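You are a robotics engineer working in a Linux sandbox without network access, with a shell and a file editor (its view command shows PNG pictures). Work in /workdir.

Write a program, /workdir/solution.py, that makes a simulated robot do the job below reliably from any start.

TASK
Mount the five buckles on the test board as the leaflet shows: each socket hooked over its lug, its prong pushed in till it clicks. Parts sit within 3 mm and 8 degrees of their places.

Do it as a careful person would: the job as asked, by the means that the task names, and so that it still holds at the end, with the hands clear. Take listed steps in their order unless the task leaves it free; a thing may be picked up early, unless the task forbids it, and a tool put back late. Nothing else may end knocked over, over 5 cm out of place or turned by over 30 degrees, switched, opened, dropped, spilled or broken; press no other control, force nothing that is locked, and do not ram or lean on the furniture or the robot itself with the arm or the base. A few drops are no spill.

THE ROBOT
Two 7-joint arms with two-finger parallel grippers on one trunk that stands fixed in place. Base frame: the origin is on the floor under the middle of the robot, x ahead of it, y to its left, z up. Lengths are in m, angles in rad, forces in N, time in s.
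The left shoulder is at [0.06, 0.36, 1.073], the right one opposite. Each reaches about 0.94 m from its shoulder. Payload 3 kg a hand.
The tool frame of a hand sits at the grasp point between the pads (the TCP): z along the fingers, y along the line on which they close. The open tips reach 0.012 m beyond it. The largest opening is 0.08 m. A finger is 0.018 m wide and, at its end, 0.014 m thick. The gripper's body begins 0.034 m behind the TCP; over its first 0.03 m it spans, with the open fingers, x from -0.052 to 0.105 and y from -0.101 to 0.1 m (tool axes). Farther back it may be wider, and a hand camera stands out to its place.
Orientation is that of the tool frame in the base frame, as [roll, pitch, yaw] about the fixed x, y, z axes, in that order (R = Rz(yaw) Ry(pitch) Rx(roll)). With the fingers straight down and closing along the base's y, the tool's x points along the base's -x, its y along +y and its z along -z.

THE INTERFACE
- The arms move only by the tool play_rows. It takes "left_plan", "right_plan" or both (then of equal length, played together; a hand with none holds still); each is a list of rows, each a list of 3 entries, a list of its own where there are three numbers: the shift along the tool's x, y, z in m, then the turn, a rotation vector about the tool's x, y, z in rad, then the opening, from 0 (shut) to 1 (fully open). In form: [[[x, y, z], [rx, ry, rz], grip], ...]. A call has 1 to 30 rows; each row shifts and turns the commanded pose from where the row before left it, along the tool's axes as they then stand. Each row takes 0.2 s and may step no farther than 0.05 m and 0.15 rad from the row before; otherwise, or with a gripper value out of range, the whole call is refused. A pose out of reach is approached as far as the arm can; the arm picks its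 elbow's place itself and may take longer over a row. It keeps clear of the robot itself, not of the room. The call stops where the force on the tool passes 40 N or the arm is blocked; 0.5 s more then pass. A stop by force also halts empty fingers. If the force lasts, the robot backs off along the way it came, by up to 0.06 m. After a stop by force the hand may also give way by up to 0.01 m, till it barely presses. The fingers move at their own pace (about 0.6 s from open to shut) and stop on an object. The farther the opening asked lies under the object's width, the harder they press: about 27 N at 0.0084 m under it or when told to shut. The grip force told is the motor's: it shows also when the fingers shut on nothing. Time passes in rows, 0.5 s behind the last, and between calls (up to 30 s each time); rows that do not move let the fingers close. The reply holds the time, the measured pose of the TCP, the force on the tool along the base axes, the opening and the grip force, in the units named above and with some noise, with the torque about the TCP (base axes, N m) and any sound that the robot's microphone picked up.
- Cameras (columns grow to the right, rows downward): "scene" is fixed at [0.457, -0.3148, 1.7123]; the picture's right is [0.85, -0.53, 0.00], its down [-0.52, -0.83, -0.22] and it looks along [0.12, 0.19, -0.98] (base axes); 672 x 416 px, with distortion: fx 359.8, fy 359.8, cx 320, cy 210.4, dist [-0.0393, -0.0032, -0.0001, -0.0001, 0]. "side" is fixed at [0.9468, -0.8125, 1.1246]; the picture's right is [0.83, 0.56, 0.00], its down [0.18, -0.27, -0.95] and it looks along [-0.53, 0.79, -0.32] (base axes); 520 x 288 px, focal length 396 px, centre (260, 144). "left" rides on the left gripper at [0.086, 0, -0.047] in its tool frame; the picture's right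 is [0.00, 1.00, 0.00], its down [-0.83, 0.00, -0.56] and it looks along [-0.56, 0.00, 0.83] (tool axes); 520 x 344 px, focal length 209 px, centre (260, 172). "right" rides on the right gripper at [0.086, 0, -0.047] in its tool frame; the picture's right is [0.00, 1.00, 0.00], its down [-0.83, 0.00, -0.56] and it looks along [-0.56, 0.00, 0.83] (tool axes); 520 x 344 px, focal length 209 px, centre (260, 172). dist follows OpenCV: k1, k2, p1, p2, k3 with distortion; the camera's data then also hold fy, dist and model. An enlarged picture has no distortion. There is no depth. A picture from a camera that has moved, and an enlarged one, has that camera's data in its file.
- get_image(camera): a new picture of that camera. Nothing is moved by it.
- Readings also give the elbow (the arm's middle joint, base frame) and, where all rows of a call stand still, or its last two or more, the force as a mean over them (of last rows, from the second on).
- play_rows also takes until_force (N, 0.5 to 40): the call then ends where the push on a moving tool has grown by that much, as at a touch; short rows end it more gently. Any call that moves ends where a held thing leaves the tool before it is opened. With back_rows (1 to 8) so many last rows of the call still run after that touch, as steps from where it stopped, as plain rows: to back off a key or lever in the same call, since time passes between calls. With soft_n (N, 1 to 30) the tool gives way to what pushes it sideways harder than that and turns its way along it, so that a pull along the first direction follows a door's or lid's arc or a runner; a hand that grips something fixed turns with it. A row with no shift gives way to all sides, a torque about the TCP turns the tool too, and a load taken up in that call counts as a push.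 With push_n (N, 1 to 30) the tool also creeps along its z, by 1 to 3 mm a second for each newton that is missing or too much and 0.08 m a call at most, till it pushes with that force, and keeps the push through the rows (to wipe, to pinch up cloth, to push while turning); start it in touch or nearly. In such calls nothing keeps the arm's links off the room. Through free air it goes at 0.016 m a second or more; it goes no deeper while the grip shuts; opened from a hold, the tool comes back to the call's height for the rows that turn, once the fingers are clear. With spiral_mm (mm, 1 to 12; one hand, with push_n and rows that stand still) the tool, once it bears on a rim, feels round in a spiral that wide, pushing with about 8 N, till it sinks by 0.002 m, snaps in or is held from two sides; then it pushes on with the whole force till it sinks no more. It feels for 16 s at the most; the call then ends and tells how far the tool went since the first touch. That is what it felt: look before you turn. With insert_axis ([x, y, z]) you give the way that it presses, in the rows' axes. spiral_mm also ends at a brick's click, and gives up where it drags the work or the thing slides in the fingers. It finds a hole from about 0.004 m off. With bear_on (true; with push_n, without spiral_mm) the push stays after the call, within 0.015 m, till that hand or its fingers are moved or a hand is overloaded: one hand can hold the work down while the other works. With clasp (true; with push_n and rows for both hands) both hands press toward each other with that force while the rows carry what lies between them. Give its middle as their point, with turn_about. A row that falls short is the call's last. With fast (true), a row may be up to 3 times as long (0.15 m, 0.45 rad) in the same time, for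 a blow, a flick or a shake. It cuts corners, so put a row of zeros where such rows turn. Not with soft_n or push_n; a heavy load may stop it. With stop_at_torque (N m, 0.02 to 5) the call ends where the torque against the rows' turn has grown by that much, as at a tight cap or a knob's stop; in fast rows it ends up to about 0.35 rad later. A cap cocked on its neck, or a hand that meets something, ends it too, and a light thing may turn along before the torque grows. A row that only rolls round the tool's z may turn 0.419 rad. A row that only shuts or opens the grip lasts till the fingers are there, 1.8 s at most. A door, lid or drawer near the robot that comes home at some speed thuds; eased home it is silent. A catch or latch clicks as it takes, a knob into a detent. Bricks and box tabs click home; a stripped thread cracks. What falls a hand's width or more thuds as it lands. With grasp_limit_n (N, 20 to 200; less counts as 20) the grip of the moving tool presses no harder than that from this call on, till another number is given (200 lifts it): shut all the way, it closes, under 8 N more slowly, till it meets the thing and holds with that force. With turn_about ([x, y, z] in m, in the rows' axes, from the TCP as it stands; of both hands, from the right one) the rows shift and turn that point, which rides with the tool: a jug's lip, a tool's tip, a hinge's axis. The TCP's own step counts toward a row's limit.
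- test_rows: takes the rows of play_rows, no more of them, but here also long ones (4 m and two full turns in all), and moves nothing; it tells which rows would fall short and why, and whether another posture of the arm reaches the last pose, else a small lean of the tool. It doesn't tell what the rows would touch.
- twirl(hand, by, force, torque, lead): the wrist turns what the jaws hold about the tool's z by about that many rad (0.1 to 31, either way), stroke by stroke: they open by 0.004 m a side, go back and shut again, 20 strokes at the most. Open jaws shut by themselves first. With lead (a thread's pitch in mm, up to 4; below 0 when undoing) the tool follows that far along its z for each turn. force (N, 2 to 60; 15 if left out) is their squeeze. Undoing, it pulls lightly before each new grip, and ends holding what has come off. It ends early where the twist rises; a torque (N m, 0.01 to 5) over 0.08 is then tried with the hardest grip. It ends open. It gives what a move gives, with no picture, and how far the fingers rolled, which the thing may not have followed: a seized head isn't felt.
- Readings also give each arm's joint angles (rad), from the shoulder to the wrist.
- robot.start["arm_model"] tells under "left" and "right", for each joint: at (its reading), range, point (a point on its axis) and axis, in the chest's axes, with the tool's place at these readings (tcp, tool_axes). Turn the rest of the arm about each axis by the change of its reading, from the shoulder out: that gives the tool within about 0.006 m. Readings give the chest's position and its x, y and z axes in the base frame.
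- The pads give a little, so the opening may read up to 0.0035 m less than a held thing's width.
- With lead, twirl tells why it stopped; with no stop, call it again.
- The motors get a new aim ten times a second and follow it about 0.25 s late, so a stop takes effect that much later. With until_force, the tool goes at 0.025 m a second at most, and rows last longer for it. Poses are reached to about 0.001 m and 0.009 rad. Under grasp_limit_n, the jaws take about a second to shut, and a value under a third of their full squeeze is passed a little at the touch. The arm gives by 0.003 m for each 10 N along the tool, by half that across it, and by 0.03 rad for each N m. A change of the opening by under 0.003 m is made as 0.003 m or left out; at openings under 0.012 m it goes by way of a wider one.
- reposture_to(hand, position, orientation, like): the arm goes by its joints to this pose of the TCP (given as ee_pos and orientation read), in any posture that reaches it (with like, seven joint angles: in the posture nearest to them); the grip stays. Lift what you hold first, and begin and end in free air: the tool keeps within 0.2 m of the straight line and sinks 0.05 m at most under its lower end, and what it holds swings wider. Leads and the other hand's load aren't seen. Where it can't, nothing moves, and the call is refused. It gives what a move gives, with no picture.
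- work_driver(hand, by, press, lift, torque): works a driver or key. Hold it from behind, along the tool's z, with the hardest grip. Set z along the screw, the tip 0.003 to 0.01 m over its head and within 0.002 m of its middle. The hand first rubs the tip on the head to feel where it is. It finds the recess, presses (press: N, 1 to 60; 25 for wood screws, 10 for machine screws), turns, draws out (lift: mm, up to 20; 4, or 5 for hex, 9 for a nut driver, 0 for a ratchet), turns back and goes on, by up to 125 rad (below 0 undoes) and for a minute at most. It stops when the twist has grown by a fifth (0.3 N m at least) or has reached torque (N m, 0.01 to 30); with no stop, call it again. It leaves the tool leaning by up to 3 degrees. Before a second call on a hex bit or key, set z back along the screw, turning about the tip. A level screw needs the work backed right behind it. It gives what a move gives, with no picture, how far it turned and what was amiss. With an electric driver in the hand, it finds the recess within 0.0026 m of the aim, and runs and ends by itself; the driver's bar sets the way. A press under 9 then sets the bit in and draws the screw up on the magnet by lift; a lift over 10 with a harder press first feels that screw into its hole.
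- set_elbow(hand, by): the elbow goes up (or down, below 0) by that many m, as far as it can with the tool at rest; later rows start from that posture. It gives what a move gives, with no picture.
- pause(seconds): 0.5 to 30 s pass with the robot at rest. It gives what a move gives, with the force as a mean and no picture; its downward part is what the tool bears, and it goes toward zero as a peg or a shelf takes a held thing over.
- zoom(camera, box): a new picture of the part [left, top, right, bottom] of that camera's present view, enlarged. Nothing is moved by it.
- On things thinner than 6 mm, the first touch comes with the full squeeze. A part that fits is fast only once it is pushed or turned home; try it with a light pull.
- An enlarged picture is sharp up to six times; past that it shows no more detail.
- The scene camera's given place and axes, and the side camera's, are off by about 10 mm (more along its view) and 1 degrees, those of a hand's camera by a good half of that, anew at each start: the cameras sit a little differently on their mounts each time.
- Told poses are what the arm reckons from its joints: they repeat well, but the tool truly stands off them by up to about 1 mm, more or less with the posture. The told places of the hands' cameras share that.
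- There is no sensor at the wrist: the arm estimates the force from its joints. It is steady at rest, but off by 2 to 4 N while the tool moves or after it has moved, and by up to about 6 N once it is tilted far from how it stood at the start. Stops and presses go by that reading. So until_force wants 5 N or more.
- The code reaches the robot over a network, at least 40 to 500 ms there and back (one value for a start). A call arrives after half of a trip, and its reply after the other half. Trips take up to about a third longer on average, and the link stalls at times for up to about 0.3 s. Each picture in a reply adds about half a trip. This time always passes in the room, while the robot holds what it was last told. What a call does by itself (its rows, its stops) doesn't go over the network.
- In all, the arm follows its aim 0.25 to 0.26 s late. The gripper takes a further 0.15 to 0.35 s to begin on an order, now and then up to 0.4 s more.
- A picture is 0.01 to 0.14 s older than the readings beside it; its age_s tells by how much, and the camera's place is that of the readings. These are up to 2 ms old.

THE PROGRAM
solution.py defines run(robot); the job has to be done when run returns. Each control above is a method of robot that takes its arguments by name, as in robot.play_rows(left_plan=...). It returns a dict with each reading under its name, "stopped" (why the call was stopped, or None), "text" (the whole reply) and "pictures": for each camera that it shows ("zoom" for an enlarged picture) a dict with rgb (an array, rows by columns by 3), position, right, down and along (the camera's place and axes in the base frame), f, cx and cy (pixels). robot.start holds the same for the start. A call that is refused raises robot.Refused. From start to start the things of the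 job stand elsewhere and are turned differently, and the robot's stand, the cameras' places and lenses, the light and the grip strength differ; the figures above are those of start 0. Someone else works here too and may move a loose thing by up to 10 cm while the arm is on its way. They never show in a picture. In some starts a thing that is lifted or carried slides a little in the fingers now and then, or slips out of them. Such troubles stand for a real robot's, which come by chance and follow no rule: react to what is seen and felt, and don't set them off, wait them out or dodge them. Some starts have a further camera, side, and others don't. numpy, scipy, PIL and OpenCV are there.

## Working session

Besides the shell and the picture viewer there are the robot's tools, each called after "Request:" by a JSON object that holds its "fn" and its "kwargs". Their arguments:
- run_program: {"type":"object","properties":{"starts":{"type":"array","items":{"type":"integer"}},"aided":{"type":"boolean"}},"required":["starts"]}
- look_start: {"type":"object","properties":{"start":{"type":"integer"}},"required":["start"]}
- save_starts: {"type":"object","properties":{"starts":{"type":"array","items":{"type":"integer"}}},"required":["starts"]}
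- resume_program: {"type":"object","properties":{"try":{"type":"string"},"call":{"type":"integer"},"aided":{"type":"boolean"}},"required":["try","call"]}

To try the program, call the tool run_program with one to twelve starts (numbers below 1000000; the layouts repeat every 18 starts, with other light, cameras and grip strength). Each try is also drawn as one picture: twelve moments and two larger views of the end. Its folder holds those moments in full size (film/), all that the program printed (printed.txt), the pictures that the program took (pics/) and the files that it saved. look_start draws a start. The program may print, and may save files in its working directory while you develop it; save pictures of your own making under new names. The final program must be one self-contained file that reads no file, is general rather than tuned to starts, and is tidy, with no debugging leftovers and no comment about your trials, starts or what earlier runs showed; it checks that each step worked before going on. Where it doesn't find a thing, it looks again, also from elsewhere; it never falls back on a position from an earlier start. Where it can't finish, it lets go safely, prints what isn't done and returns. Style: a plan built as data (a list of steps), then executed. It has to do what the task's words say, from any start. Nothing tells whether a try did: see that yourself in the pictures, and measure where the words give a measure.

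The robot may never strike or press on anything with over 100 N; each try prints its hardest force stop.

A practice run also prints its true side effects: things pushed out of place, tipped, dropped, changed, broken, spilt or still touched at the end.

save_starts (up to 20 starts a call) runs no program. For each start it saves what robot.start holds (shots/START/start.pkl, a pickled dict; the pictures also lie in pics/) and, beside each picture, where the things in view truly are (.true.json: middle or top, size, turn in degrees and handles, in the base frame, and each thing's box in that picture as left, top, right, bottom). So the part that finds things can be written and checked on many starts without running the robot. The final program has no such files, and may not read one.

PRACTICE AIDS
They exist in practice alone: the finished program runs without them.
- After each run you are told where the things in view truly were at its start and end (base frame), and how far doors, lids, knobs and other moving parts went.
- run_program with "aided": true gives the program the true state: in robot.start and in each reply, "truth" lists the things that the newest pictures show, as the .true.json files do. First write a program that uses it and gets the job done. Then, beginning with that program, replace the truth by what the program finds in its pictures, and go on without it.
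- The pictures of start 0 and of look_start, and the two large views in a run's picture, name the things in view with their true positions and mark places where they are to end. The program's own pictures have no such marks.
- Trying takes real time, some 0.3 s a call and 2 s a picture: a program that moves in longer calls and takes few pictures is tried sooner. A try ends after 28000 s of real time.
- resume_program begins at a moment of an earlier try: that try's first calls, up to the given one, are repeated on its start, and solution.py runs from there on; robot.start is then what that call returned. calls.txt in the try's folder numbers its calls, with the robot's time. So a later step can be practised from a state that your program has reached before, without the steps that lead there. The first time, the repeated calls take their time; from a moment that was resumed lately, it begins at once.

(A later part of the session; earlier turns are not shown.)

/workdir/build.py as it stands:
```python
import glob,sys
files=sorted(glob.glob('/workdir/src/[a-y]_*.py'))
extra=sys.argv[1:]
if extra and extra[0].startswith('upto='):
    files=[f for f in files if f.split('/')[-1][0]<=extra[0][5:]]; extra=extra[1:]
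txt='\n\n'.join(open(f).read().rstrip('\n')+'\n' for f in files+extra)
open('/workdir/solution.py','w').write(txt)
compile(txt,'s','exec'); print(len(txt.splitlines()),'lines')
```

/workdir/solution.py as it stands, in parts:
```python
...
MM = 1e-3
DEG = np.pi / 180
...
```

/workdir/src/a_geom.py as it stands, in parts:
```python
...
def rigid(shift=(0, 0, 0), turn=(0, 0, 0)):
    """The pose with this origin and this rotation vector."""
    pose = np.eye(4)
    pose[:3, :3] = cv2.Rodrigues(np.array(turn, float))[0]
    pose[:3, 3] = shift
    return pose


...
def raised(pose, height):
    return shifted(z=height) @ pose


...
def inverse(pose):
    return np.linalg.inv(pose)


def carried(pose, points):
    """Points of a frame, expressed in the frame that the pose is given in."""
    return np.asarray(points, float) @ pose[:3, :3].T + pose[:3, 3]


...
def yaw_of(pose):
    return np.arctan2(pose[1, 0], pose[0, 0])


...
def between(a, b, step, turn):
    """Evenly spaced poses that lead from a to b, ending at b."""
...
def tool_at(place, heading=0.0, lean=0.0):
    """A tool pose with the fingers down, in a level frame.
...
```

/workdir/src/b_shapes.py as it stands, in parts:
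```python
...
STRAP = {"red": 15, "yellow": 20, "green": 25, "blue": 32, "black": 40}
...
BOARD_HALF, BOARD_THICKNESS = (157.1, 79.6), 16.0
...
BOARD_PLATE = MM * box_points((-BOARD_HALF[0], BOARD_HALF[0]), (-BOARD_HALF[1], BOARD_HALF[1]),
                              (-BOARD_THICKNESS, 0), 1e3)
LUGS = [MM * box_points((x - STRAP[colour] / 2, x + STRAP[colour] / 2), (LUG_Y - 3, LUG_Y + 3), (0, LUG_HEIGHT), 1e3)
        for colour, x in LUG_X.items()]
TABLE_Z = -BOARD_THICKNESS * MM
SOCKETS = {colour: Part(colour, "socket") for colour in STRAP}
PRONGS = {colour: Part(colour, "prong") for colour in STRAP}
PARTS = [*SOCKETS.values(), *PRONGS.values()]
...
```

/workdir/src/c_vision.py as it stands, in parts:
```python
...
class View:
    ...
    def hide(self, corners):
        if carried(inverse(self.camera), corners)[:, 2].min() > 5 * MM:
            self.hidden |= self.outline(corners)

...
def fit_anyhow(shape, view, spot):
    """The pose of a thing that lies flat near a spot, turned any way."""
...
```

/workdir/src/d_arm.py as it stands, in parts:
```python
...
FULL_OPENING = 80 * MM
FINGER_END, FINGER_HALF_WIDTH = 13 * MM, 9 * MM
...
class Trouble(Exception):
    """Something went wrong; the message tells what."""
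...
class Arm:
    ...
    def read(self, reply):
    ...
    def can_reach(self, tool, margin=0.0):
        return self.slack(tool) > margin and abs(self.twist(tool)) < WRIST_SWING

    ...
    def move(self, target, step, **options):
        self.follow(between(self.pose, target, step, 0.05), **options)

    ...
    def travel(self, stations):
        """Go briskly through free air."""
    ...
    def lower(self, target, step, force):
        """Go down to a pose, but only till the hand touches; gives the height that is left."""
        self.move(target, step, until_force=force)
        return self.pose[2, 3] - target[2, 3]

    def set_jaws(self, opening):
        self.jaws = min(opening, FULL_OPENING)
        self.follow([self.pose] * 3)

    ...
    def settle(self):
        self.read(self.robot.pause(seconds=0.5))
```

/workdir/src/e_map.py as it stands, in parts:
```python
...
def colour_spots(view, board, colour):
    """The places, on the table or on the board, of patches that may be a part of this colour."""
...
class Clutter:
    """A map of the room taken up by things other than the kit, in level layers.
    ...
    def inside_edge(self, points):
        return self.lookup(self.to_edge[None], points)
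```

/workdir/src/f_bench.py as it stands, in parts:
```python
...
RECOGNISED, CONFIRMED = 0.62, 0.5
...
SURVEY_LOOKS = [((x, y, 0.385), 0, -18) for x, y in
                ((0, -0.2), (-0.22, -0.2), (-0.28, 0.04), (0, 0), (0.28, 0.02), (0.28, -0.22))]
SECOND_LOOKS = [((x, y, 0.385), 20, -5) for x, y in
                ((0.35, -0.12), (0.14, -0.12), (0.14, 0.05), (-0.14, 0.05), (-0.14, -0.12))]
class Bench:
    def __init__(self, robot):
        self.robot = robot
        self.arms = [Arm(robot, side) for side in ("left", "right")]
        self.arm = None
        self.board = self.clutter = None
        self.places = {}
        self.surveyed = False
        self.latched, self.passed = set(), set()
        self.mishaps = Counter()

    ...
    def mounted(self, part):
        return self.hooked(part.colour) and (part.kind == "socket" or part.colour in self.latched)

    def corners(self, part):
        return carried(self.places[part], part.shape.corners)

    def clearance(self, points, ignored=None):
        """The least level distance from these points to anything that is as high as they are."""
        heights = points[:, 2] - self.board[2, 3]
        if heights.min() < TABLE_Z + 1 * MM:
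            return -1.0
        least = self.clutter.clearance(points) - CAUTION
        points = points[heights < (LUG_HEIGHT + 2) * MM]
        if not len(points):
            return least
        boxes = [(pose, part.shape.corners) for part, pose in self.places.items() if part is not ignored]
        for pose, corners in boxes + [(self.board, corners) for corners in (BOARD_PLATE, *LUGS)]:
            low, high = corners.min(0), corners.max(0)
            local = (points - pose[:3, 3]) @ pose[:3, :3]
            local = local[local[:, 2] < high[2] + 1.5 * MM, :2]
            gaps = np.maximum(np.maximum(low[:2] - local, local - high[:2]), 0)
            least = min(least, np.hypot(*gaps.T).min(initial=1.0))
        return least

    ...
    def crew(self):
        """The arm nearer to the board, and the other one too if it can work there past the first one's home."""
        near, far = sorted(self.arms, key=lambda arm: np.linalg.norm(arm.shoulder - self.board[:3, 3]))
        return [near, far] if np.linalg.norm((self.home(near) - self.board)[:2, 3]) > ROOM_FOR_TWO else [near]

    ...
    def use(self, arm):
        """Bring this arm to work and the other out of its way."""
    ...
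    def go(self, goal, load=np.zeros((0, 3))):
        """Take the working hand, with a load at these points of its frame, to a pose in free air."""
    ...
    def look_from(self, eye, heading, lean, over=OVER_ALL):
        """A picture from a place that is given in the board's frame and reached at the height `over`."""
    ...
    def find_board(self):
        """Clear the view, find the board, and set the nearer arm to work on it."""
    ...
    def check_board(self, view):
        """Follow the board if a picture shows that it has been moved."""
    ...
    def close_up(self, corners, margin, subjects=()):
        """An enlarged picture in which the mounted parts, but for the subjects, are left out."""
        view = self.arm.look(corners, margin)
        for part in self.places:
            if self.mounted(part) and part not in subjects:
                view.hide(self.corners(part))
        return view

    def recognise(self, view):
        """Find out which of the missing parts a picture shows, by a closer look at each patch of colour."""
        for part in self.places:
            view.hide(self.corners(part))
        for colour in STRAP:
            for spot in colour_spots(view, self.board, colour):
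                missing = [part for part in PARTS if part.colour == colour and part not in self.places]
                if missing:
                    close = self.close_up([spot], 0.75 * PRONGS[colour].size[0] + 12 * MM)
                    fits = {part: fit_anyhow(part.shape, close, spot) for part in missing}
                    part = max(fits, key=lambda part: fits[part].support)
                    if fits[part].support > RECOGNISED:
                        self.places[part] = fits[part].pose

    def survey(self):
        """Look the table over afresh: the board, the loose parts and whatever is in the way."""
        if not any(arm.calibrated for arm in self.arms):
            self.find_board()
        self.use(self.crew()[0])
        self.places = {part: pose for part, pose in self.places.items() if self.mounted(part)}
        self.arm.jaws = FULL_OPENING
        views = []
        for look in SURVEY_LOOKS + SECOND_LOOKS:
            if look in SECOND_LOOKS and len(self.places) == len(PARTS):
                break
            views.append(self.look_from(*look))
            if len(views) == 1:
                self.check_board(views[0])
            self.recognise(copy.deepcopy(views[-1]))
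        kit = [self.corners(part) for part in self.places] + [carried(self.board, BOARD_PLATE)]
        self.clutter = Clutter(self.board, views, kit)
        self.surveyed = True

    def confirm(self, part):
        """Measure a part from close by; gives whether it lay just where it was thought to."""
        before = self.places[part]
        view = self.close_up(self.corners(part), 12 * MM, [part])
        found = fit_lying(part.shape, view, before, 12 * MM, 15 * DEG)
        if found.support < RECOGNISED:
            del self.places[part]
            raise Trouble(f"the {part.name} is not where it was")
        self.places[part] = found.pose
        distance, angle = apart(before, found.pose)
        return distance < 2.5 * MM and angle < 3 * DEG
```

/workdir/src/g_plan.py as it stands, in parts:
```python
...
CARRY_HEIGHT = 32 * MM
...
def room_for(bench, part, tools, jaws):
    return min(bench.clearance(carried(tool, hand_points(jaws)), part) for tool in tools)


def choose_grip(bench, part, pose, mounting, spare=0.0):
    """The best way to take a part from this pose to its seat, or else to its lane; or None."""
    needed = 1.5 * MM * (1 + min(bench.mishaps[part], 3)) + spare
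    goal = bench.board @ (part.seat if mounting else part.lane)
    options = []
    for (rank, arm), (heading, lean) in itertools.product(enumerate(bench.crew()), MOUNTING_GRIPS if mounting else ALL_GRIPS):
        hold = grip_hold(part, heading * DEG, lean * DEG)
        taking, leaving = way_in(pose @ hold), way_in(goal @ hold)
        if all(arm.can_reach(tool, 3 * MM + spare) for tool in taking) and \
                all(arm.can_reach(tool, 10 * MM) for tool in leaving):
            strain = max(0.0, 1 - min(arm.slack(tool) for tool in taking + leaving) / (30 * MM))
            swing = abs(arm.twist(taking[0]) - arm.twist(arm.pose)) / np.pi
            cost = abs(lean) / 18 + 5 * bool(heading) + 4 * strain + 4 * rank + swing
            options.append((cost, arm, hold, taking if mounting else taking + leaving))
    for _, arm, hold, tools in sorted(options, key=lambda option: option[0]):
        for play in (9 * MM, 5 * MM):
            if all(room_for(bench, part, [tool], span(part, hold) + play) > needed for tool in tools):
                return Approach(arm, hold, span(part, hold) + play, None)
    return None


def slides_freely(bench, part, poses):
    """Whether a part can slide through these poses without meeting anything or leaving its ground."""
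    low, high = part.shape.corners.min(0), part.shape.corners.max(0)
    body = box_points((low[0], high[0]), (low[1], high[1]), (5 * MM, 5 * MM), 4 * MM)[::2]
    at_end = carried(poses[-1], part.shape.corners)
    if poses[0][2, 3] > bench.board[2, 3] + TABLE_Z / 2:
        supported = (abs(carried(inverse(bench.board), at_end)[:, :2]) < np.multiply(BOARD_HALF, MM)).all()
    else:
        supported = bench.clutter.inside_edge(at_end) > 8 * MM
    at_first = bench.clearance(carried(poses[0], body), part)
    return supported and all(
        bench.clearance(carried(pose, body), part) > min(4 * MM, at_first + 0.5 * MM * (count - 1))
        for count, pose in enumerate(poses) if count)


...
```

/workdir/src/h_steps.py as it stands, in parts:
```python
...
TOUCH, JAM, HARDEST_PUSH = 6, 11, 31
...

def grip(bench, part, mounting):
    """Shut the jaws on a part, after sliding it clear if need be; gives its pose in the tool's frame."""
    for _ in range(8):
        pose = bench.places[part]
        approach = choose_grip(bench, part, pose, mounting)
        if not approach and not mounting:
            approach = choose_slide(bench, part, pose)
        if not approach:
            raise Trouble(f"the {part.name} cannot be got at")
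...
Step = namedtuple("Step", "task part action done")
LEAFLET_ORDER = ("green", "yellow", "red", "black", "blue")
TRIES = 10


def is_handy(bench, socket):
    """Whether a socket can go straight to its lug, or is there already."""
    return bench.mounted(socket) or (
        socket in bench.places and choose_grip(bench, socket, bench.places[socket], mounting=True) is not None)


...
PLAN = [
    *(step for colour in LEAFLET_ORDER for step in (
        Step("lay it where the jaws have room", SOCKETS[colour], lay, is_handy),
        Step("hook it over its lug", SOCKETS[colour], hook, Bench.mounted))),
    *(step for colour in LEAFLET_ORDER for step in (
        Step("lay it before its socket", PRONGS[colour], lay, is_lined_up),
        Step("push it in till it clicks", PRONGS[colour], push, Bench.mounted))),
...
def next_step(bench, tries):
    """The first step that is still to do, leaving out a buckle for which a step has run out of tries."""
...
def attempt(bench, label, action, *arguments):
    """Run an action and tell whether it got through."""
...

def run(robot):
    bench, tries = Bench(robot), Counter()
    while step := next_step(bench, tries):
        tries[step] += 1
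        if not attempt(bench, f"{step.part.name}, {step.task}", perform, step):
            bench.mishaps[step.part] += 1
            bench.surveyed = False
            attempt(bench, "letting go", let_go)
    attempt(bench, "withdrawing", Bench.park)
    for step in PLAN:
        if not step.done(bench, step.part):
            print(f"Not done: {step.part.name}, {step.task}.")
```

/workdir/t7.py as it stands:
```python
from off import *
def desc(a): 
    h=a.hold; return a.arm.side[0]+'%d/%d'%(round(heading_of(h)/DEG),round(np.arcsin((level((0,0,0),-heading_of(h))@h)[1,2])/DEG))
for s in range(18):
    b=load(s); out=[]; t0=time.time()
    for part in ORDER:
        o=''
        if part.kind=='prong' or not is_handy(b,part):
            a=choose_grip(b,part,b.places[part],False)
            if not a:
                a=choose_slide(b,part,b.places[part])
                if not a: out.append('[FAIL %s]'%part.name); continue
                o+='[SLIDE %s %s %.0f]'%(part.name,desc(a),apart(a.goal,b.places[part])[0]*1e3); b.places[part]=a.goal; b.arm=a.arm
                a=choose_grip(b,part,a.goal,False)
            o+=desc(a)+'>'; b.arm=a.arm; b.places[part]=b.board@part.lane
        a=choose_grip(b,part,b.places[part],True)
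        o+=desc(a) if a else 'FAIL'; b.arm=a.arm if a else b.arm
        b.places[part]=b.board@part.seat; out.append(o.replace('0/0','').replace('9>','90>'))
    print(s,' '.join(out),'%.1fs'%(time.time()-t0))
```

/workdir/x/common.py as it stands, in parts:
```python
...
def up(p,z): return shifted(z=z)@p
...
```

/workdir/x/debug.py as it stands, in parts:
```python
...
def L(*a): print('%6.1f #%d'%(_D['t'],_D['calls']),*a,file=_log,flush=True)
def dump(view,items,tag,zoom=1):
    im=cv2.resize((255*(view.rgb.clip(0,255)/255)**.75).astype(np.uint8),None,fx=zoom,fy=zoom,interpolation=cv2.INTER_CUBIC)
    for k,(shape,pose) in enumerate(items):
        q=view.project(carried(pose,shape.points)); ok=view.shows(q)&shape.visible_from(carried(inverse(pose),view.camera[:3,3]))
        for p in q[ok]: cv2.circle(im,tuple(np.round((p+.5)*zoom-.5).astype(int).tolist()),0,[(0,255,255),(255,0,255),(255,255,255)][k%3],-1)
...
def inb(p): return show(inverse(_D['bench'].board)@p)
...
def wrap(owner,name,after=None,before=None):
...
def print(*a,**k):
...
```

```bash
cd /workdir && cp -r src src_v1 && python3 - <<'E'
p='src/f_bench.py'; s=open(p).read()
s=s.replace('''        self.latched, self.passed = set(), set()
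''','''        self.askew, self.latched, self.passed = set(), set(), set()
''')
old=s[s.index('    def recognise(self, view):'):s.index('    def confirm(self, part):')]
new='''    def recognise(self, view):
        """Look closer at each patch that has the colour of a missing part; gives those that match it poorly."""
        doubtful = []
        for colour in STRAP:
            rest = copy.deepcopy(view)
            for part in {SOCKETS[colour], PRONGS[colour]} & set(self.places):
                rest.hide(self.corners(part))
            for spot in colour_spots(rest, self.board, colour):
                missing = [part for part in PARTS if part.colour == colour and part not in self.places]
                if missing:
                    close = self.close_up([spot], 0.75 * PRONGS[colour].size[0] + 12 * MM)
                    fits = {part: fit_anyhow(part.shape, close, spot) for part in missing}
                    part = max(fits, key=lambda part: fits[part].support)
                    if fits[part].support > RECOGNISED:
                        self.places[part] = fits[part].pose
                    else:
                        doubtful.append((part, fits[part]))
        return doubtful

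    def survey(self):
        """Look the table over afresh: the board, the loose parts and whatever is in the way."""
        if not any(arm.calibrated for arm in self.arms):
            self.find_board()
        self.use(self.crew()[0])
        self.places = {part: pose for part, pose in self.places.items() if self.mounted(part)}
        self.arm.jaws = FULL_OPENING
        views, doubtful = [], []
        for look in SURVEY_LOOKS + SECOND_LOOKS:
            if look in SECOND_LOOKS and len(self.places) == len(PARTS):
                break
            views.append(self.look_from(*look))
            if len(views) == 1:
                self.check_board(views[0])
            doubtful += self.recognise(views[-1])
        # A poor match on ground that used to be free is taken for a part that has fallen askew.
        for part, found in sorted(doubtful, key=lambda sighting: -sighting[1].support):
            middle = carried(found.pose, [part.shape.middle])
            if part not in self.places and self.clutter and self.clutter.clearance(middle) > 0:
                self.places[part] = found.pose
                self.askew.add(part)
        kit = [self.corners(part) for part in self.places] + [carried(self.board, BOARD_PLATE)]
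        self.clutter = Clutter(self.board, views, kit)
        self.surveyed = True

'''
s=s.replace(old,new)
s=s.replace('''    def clearance(self, points, ignored=None):''','''    def over_board(self, points):
        return (abs(carried(inverse(self.board), points)[..., :2]) < np.multiply(BOARD_HALF, MM)).all()

    def clearance(self, points, ignored=None):''')
open(p,'w').write(s)

p='src/g_plan.py'; s=open(p).read()
s=s.replace("(1 + min(bench.mishaps[part], 3))","(1 + bench.mishaps[part] % 3)")
s=s.replace("supported = (abs(carried(inverse(bench.board), at_end)[:, :2]) < np.multiply(BOARD_HALF, MM)).all()","supported = bench.over_board(at_end)")
s+='''

def choose_stroke(bench, part):
    """The arm and the poses with which fingertips push a part that lies askew towards free ground; or None.

    They pass just over the board and all that lies flat, so they meet only what sticks up.
    """
    pose = bench.places[part]
    middle, radius = carried(pose, part.shape.middle * [1, 1, 0]), np.hypot(*part.size[:2]) / 2
    landings = []
    for way in (np.array([np.cos(bearing), np.sin(bearing), 0]) for bearing in np.arange(0, 360, 15) * DEG):
        spots = middle + np.outer([1.0, 1.5, 2.0], radius * way)
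        on_board = bench.over_board(middle) and bench.over_board(spots + 0.5 * radius * way)
        spots[:, 2] = bench.board[2, 3] + (0 if on_board else TABLE_Z) + 5 * MM
        room = [min(bench.clearance(spot[None], part), bench.clutter.inside_edge(spot[None]) - 15 * MM)
                for spot in spots]
        if bench.clutter.inside_edge(spots) > radius:
            landings.append((np.minimum(room, 1.5 * radius).sum(), way))
    landings.sort(key=lambda landing: -landing[0])
    for _, way in landings[3 * (bench.mishaps[part] % 3):]:
        for arm, height, heading in itertools.product(bench.crew(), (15, 18), (0, 45, -45, 90, -90, 135, -135)):
            tool = tool_at(middle + [0, 0, height * MM + FINGER_END], yaw_of(bench.board) + heading * DEG)
            start, end = (rigid(shift * way) @ tool for shift in (-radius - 22 * MM, 0.5 * radius))
            tools = [raised(start, 40 * MM), start] + between(start, end, 10 * MM, 1)
            if all(arm.can_reach(tool, 5 * MM) for tool in tools) and room_for(bench, part, tools, 0.0) > 2 * MM:
                return arm, start, end
    return None
'''
open(p,'w').write(s)

p='src/h_steps.py'; s=open(p).read()
s=s.replace('''def grip(bench, part, mounting):''','''def brush(bench, part):
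    """Push a part off whatever it leans on, so that it falls flat."""
    bench.askew.discard(part)
    stroke = choose_stroke(bench, part)
    if not stroke:
        raise Trouble("there is no room to brush it")
    arm, start, end = stroke
    bench.use(arm).jaws = 0.0
    bench.go(raised(start, 40 * MM))
    arm.settle()
    if arm.lower(start, 3 * MM, TOUCH + 2) < 6 * MM:
        arm.move(end, 4 * MM, until_force=JAM)
    arm.move(raised(arm.pose, 40 * MM), 6 * MM)
    bench.surveyed = False


def grip(bench, part, mounting):''')
s=s.replace('''def is_handy(bench, socket):''','''def lies_flat(bench, part):
    return bench.mounted(part) or part not in bench.askew


def is_handy(bench, socket):''')
s=s.replace('''        Step("lay it where the jaws have room"''','''        Step("get it to lie flat", SOCKETS[colour], brush, lies_flat),
        Step("lay it where the jaws have room"''')
s=s.replace('''        Step("lay it before its socket"''','''        Step("get it to lie flat", PRONGS[colour], brush, lies_flat),
        Step("lay it before its socket"''')
s=s.replace("TRIES = 10","ROUNDS, TRIES = 2, 10")
old=s[s.index('def run(robot):'):]
new='''def recover(bench, part):
    """After a mishap, let go and trust nothing; a part that keeps giving trouble may be lying askew."""
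    bench.mishaps[part] += 1
    if bench.mishaps[part] % 2 == 0:
        bench.askew.add(part)
    bench.surveyed = False
    attempt(bench, "letting go", let_go)


def run(robot):
    bench = Bench(robot)
    for _ in range(ROUNDS):
        tries = Counter()
        while step := next_step(bench, tries):
            tries[step] += 1
            if not attempt(bench, f"{step.part.name}, {step.task}", perform, step):
                recover(bench, step.part)
    attempt(bench, "withdrawing", Bench.park)
    for step in PLAN:
        if not step.done(bench, step.part):
            print(f"Not done: {step.part.name}, {step.task}.")
'''
s=s.replace(old,new)
open(p,'w').write(s)
E
cat > x/drops.py <<'E'
_carry=carry; _dropped=set(); _rng=np.random.default_rng(int(time.time()*1e3)%100000)
def carry(bench,part,held,pose):
    if part in _dropped or _rng.random()<0.3: 
        _dropped.add(part); return _carry(bench,part,held,pose)
    _dropped.add(part); arm=bench.arm
    bench.places.pop(part,None)
    goal=raised(pose@inverse(held),CARRY_HEIGHT)
    arm.move(raised(arm.pose,goal[2,3]-arm.pose[2,3]),10*MM)
    poses=between(arm.pose,goal,3*MM,.02)
    mids=np.array([carried(p@held,part.shape.middle) for p in poses]); loc=carried(inverse(bench.board),mids)
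    edge=np.max(abs(loc[:,:2])-np.multiply(BOARD_HALF,MM),1)
    low=mids.copy(); others=[carried(q,p.shape.middle) for p,q in bench.places.items()]+[carried(bench.board,c.mean(0)) for c in LUGS]
    near=np.array([min(np.linalg.norm((m-o)[:2]) for o in others) for m in mids])
    kind='thing' if near.min()<.03 and _rng.random()<.6 else 'edge'
    c=np.flatnonzero(near<.03) if kind=='thing' else np.flatnonzero((edge>-.002)&(edge<.02))
    k=_rng.choice(c) if len(c) else len(poses)//2
    arm.travel([poses[k]]); arm.set_jaws(arm.opening+12*MM)
    L('DROP',part.name,kind,(loc[k]*1e3).round()); arm.move(raised(arm.pose,.05),10*MM)
    dump(arm.look(),[],'dropped '+part.name)
    raise Trouble('dropped on purpose')
def _st(r,bench,part): L('  STROKE',part.name,r and (inb(r[1])[:3],inb(r[2])[:3]),'at',inb(bench.places[part]))
wrap(G,'choose_stroke',_st)
E
python3 build.py x/debug.py x/drops.py && python3 t7.py | head -3
```

```text
1725 lines
0 r0/10 r r r r r>r r-90>r r>r r>r r>r 0.1s
1 r180/-25>r r r r r r-90>r r>r r>r r-90>r r90/-25>r 0.1s
2 r r r r r r>r r>r r>r r-90>r r>r 0.1s
```

Request:
{"fn": "run_program", "kwargs": {"starts": [0,6,12]}}

```text
start 0: the program ran to its end; ended at 1115 s after 836 calls; force stops 0; side effects: none; picture: runs/032_start0/film.png
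truly, at the start (base frame, m): buckle socket middle [0.389, -0.078, 0.726], turned -62.0 degrees; buckle socket middle [0.376, 0.024, 0.726], turned -51.0 degrees; buckle socket middle [0.486, 0.178, 0.726], turned -42.0 degrees; buckle socket middle [0.417, -0.171, 0.726], turned -62.0 degrees; buckle socket middle [0.413, 0.073, 0.727], turned -42.0 degrees; buckle prong middle [0.524, -0.265, 0.726], turned -64.0 degrees; buckle prong middle [0.485, -0.233, 0.726], turned -42.0 degrees; buckle prong middle [0.596, -0.322, 0.726], turned -35.0 degrees; buckle prong middle [0.775, -0.172, 0.726], turned -49.0 degrees; buckle prong middle [0.737, -0.243, 0.727], turned -57.0 degrees; leaflet middle [0.778, 0.075, 0.853], turned -37.0 degrees; door lever middle [0.538, 0.554, 1.021], turned to -0.0 degrees (shut 0.0, open 40.0); test board middle [0.58, -0.078, 0.736], turned -45.0 degrees; bearing block middle [0.711, -0.428, 0.743], turned -39.0 degrees; bearing block middle [0.757, -0.382, 0.743], turned -31.0 degrees
truly, at the end (base frame, m): buckle socket middle [0.52, 0.044, 0.742], turned -45.0 degrees; buckle socket middle [0.556, 0.006, 0.742], turned -45.0 degrees; buckle socket middle [0.595, -0.036, 0.742], turned -45.0 degrees; buckle socket middle [0.639, -0.082, 0.742], turned -45.0 degrees; buckle socket middle [0.687, -0.134, 0.743], turned -45.0 degrees; buckle prong middle [0.507, 0.031, 0.742], turned -45.0 degrees; buckle prong middle [0.543, -0.007, 0.742], turned -45.0 degrees; buckle prong middle [0.582, -0.049, 0.742], turned -45.0 degrees; buckle prong middle [0.625, -0.095, 0.742], turned -45.0 degrees; buckle prong middle [0.674, -0.148, 0.743], turned -45.0 degrees; door lever middle [0.538, 0.554, 1.021], turned to -0.0 degrees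 (shut 0.0, open 40.0); door middle [0.334, 0.758, 0.999], turned to 0.0 degrees (shut 0.0, open 100.0)
truly, parts that move: door lever turns from 0 (shut) to 40 (open) degrees: -0 at the start, -0 to -0 on the way, -0 at the end; door turns from 0 (shut) to 100 (open) degrees: 0 at the start, 0 to 0 on the way, 0 at the end
green socket, hook it over its lug: dropped on purpose
yellow socket, hook it over its lug: the jaws missed the yellow socket
red socket, hook it over its lug: dropped on purpose
black socket, hook it over its lug: dropped on purpose
green prong, lay it before its socket: dropped on purpose
red prong, lay it before its socket: dropped on purpose
blue prong, lay it before its socket: dropped on purpose

start 6: the program ran to its end; ended at 3138 s after 2744 calls; force stops 0; side effects: none; picture: runs/032_start6/film.png
truly, at the start (base frame, m): buckle socket middle [0.308, -0.125, 0.726], turned -51.0 degrees; buckle socket middle [0.385, -0.164, 0.726], turned -65.0 degrees; buckle socket middle [0.491, 0.04, 0.726], turned -59.0 degrees; buckle socket middle [0.437, -0.242, 0.726], turned -67.0 degrees; buckle socket middle [0.411, 0.002, 0.727], turned -75.0 degrees; buckle prong middle [0.532, -0.343, 0.726], turned -34.0 degrees; buckle prong middle [0.51, -0.278, 0.726], turned -36.0 degrees; buckle prong middle [0.608, -0.384, 0.726], turned -34.0 degrees; buckle prong middle [0.768, -0.257, 0.726], turned -40.0 degrees; buckle prong middle [0.713, -0.34, 0.727], turned -41.0 degrees; leaflet middle [0.749, 0.05, 0.853], turned -41.0 degrees; test board middle [0.58, -0.148, 0.736], turned -45.0 degrees; bearing block middle [0.711, -0.499, 0.743], turned -39.0 degrees; bearing block middle [0.757, -0.453, 0.743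], turned -31.0 degrees; tumbler barrel middle [0.838, -0.414, 0.769], turned 135.0 degrees; bearing block middle [0.753, -0.541, 0.743], turned -54.0 degrees
truly, at the end (base frame, m): buckle socket middle [0.52, -0.027, 0.742], turned 135.0 degrees; buckle socket middle [0.556, -0.065, 0.742], turned -45.0 degrees; buckle socket middle [0.595, -0.107, 0.742], turned 135.0 degrees; buckle socket middle [0.638, -0.153, 0.742], turned -45.0 degrees; buckle socket middle [0.687, -0.206, 0.743], turned -45.0 degrees; buckle prong middle [0.507, -0.04, 0.742], turned 135.0 degrees; buckle prong middle [0.543, -0.078, 0.742], turned -45.0 degrees; buckle prong middle [0.581, -0.12, 0.742], turned -45.0 degrees; buckle prong middle [0.768, -0.257, 0.726], turned -40.0 degrees; buckle prong middle [0.683, -0.293, 0.735], turned -27.0 degrees; door lever middle [0.538, 0.483, 1.021], turned to -0.0 degrees (shut 0.0, open 40.0); door middle [0.334, 0.687, 0.999], turned to 0.0 degrees (shut 0.0, open 100.0)
truly, parts that move: door lever turns from 0 (shut) to 40 (open) degrees: -0 at the start, -0 to -0 on the way, -0 at the end; door turns from 0 (shut) to 100 (open) degrees: 0 at the start, 0 to 0 on the way, 0 at the end
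green socket, hook it over its lug: dropped on purpose
red socket, hook it over its lug: dropped on purpose
black socket, hook it over its lug: dropped on purpose
black socket, hook it over its lug: the right arm was stopped on its way
green prong, lay it before its socket: dropped on purpose
red prong, lay it before its socket: dropped on purpose
black prong, lay it before its socket: dropped on purpose
blue prong, lay it before its socket: the blue prong cannot be got at
blue prong, lay it before its socket: the blue prong cannot be got at
blue prong, lay it before its socket: the blue prong cannot be got at
blue prong, lay it before its socket: the blue prong cannot be got at
blue prong, lay it before its socket: the blue prong cannot be got at
blue prong, lay it before its socket: the blue prong cannot be got at
blue prong, lay it before its socket: the blue prong cannot be got at
blue prong, lay it before its socket: the blue prong cannot be got at
blue prong, lay it before its socket: the blue prong cannot be got at
Not done: black prong, get it to lie flat.
Not done: black prong, lay it before its socket.
Not done: black prong, push it in till it clicks.
Not done: blue prong, lay it before its socket.
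Not done: blue prong, push it in till it clicks.
Not done: blue prong, see that its buckle still holds.
Not done: black prong, see that its buckle still holds.

start 12: the program ran to its end; ended at 3558 s after 2962 calls; force stops 0; side effects: none; picture: runs/032_start12/film.png
truly, at the start (base frame, m): buckle socket middle [0.363, -0.106, 0.726], turned -26.0 degrees; buckle socket middle [0.447, -0.131, 0.726], turned -61.0 degrees; buckle socket middle [0.526, 0.116, 0.726], turned -62.0 degrees; buckle socket middle [0.486, -0.191, 0.726], turned -43.0 degrees; buckle socket middle [0.445, 0.025, 0.727], turned -12.0 degrees; buckle prong middle [0.621, -0.302, 0.726], turned -28.0 degrees; buckle prong middle [0.556, -0.275, 0.726], turned -27.0 degrees; buckle prong middle [0.643, -0.38, 0.726], turned -44.0 degrees; buckle prong middle [0.818, -0.242, 0.726], turned -34.0 degrees; buckle prong middle [0.752, -0.309, 0.727], turned -57.0 degrees; light switch rocker middle [0.802, 0.236, 1.193], turned to 7.0 degrees (shut -7.0, open 7.0); door lever middle [0.573, 0.519, 1.021], turned to -0.0 degrees (shut 0.0, open 40.0); leaflet middle [0.769, 0.08, 0.853], turned -45.0 degrees; test board middle [0.615, -0.113, 0.736], turned -45.0 degrees; bearing block middle [0.746, -0.463, 0.743], turned -39.0 degrees; bearing block middle [0.792, -0.417, 0.743], turned -31.0 degrees
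truly, at the end (base frame, m): buckle socket middle [0.555, 0.009, 0.742], turned -44.0 degrees; buckle socket middle [0.592, -0.03, 0.742], turned 135.0 degrees; buckle socket middle [0.631, -0.072, 0.742], turned -45.0 degrees; buckle socket middle [0.674, -0.118, 0.742], turned -45.0 degrees; buckle socket middle [0.722, -0.17, 0.743], turned -45.0 degrees; buckle prong middle [0.542, -0.005, 0.742], turned -44.0 degrees; buckle prong middle [0.578, -0.043, 0.742], turned 135.0 degrees; buckle prong middle [0.618, -0.085, 0.742], turned -45.0 degrees; buckle prong middle [0.819, -0.242, 0.726], turned -34.0 degrees; buckle prong middle [0.714, -0.273, 0.734], turned -51.0 degrees; door lever middle [0.573, 0.519, 1.021], turned to -0.0 degrees (shut 0.0, open 40.0); door middle [0.369, 0.723, 0.999], turned to 0.0 degrees (shut 0.0, open 100.0); light switch rocker middle [0.802, 0.236, 1.193], turned to 7.0 degrees (shut -7.0, open 7.0)
truly, parts that move: light switch rocker turns from -7 (shut) to 7 (open) degrees: 7 at the start, 7 to 7 on the way, 7 at the end; door lever turns from 0 (shut) to 40 (open) degrees: -0 at the start, -0 to -0 on the way, -0 at the end; door turns from 0 (shut) to 100 (open) degrees: 0 at the start, 0 to 0 on the way, 0 at the end
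green socket, hook it over its lug: dropped on purpose
green socket, lay it where the jaws have room: the green socket cannot be got at
yellow socket, hook it over its lug: dropped on purpose
blue socket, hook it over its lug: dropped on purpose
green prong, lay it before its socket: dropped on purpose
yellow prong, lay it before its socket: dropped on purpose
red prong, lay it before its socket: dropped on purpose
black prong, lay it before its socket: dropped on purpose
black prong, lay it before its socket: the right arm fell short
black prong, get it to lie flat: the right arm fell short
blue prong, lay it before its socket: the blue prong cannot be got at
blue prong, lay it before its socket: the blue prong cannot be got at
blue prong, lay it before its socket: the blue prong cannot be got at
blue prong, lay it before its socket: the blue prong cannot be got at
blue prong, lay it before its socket: the blue prong cannot be got at
blue prong, lay it before its socket: the blue prong cannot be got at
blue prong, lay it before its socket: the blue prong cannot be got at
blue prong, lay it before its socket: the blue prong cannot be got at
blue prong, lay it before its socket: the blue prong cannot be got at
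blue prong, lay it before its socket: the blue prong cannot be got at
Not done: black prong, get it to lie flat.
Not done: black prong, lay it before its socket.
Not done: black prong, push it in till it clicks.
Not done: blue prong, lay it before its socket.
Not done: blue prong, push it in till it clicks.
Not done: blue prong, see that its buckle still holds.
Not done: black prong, see that its buckle still holds.
```

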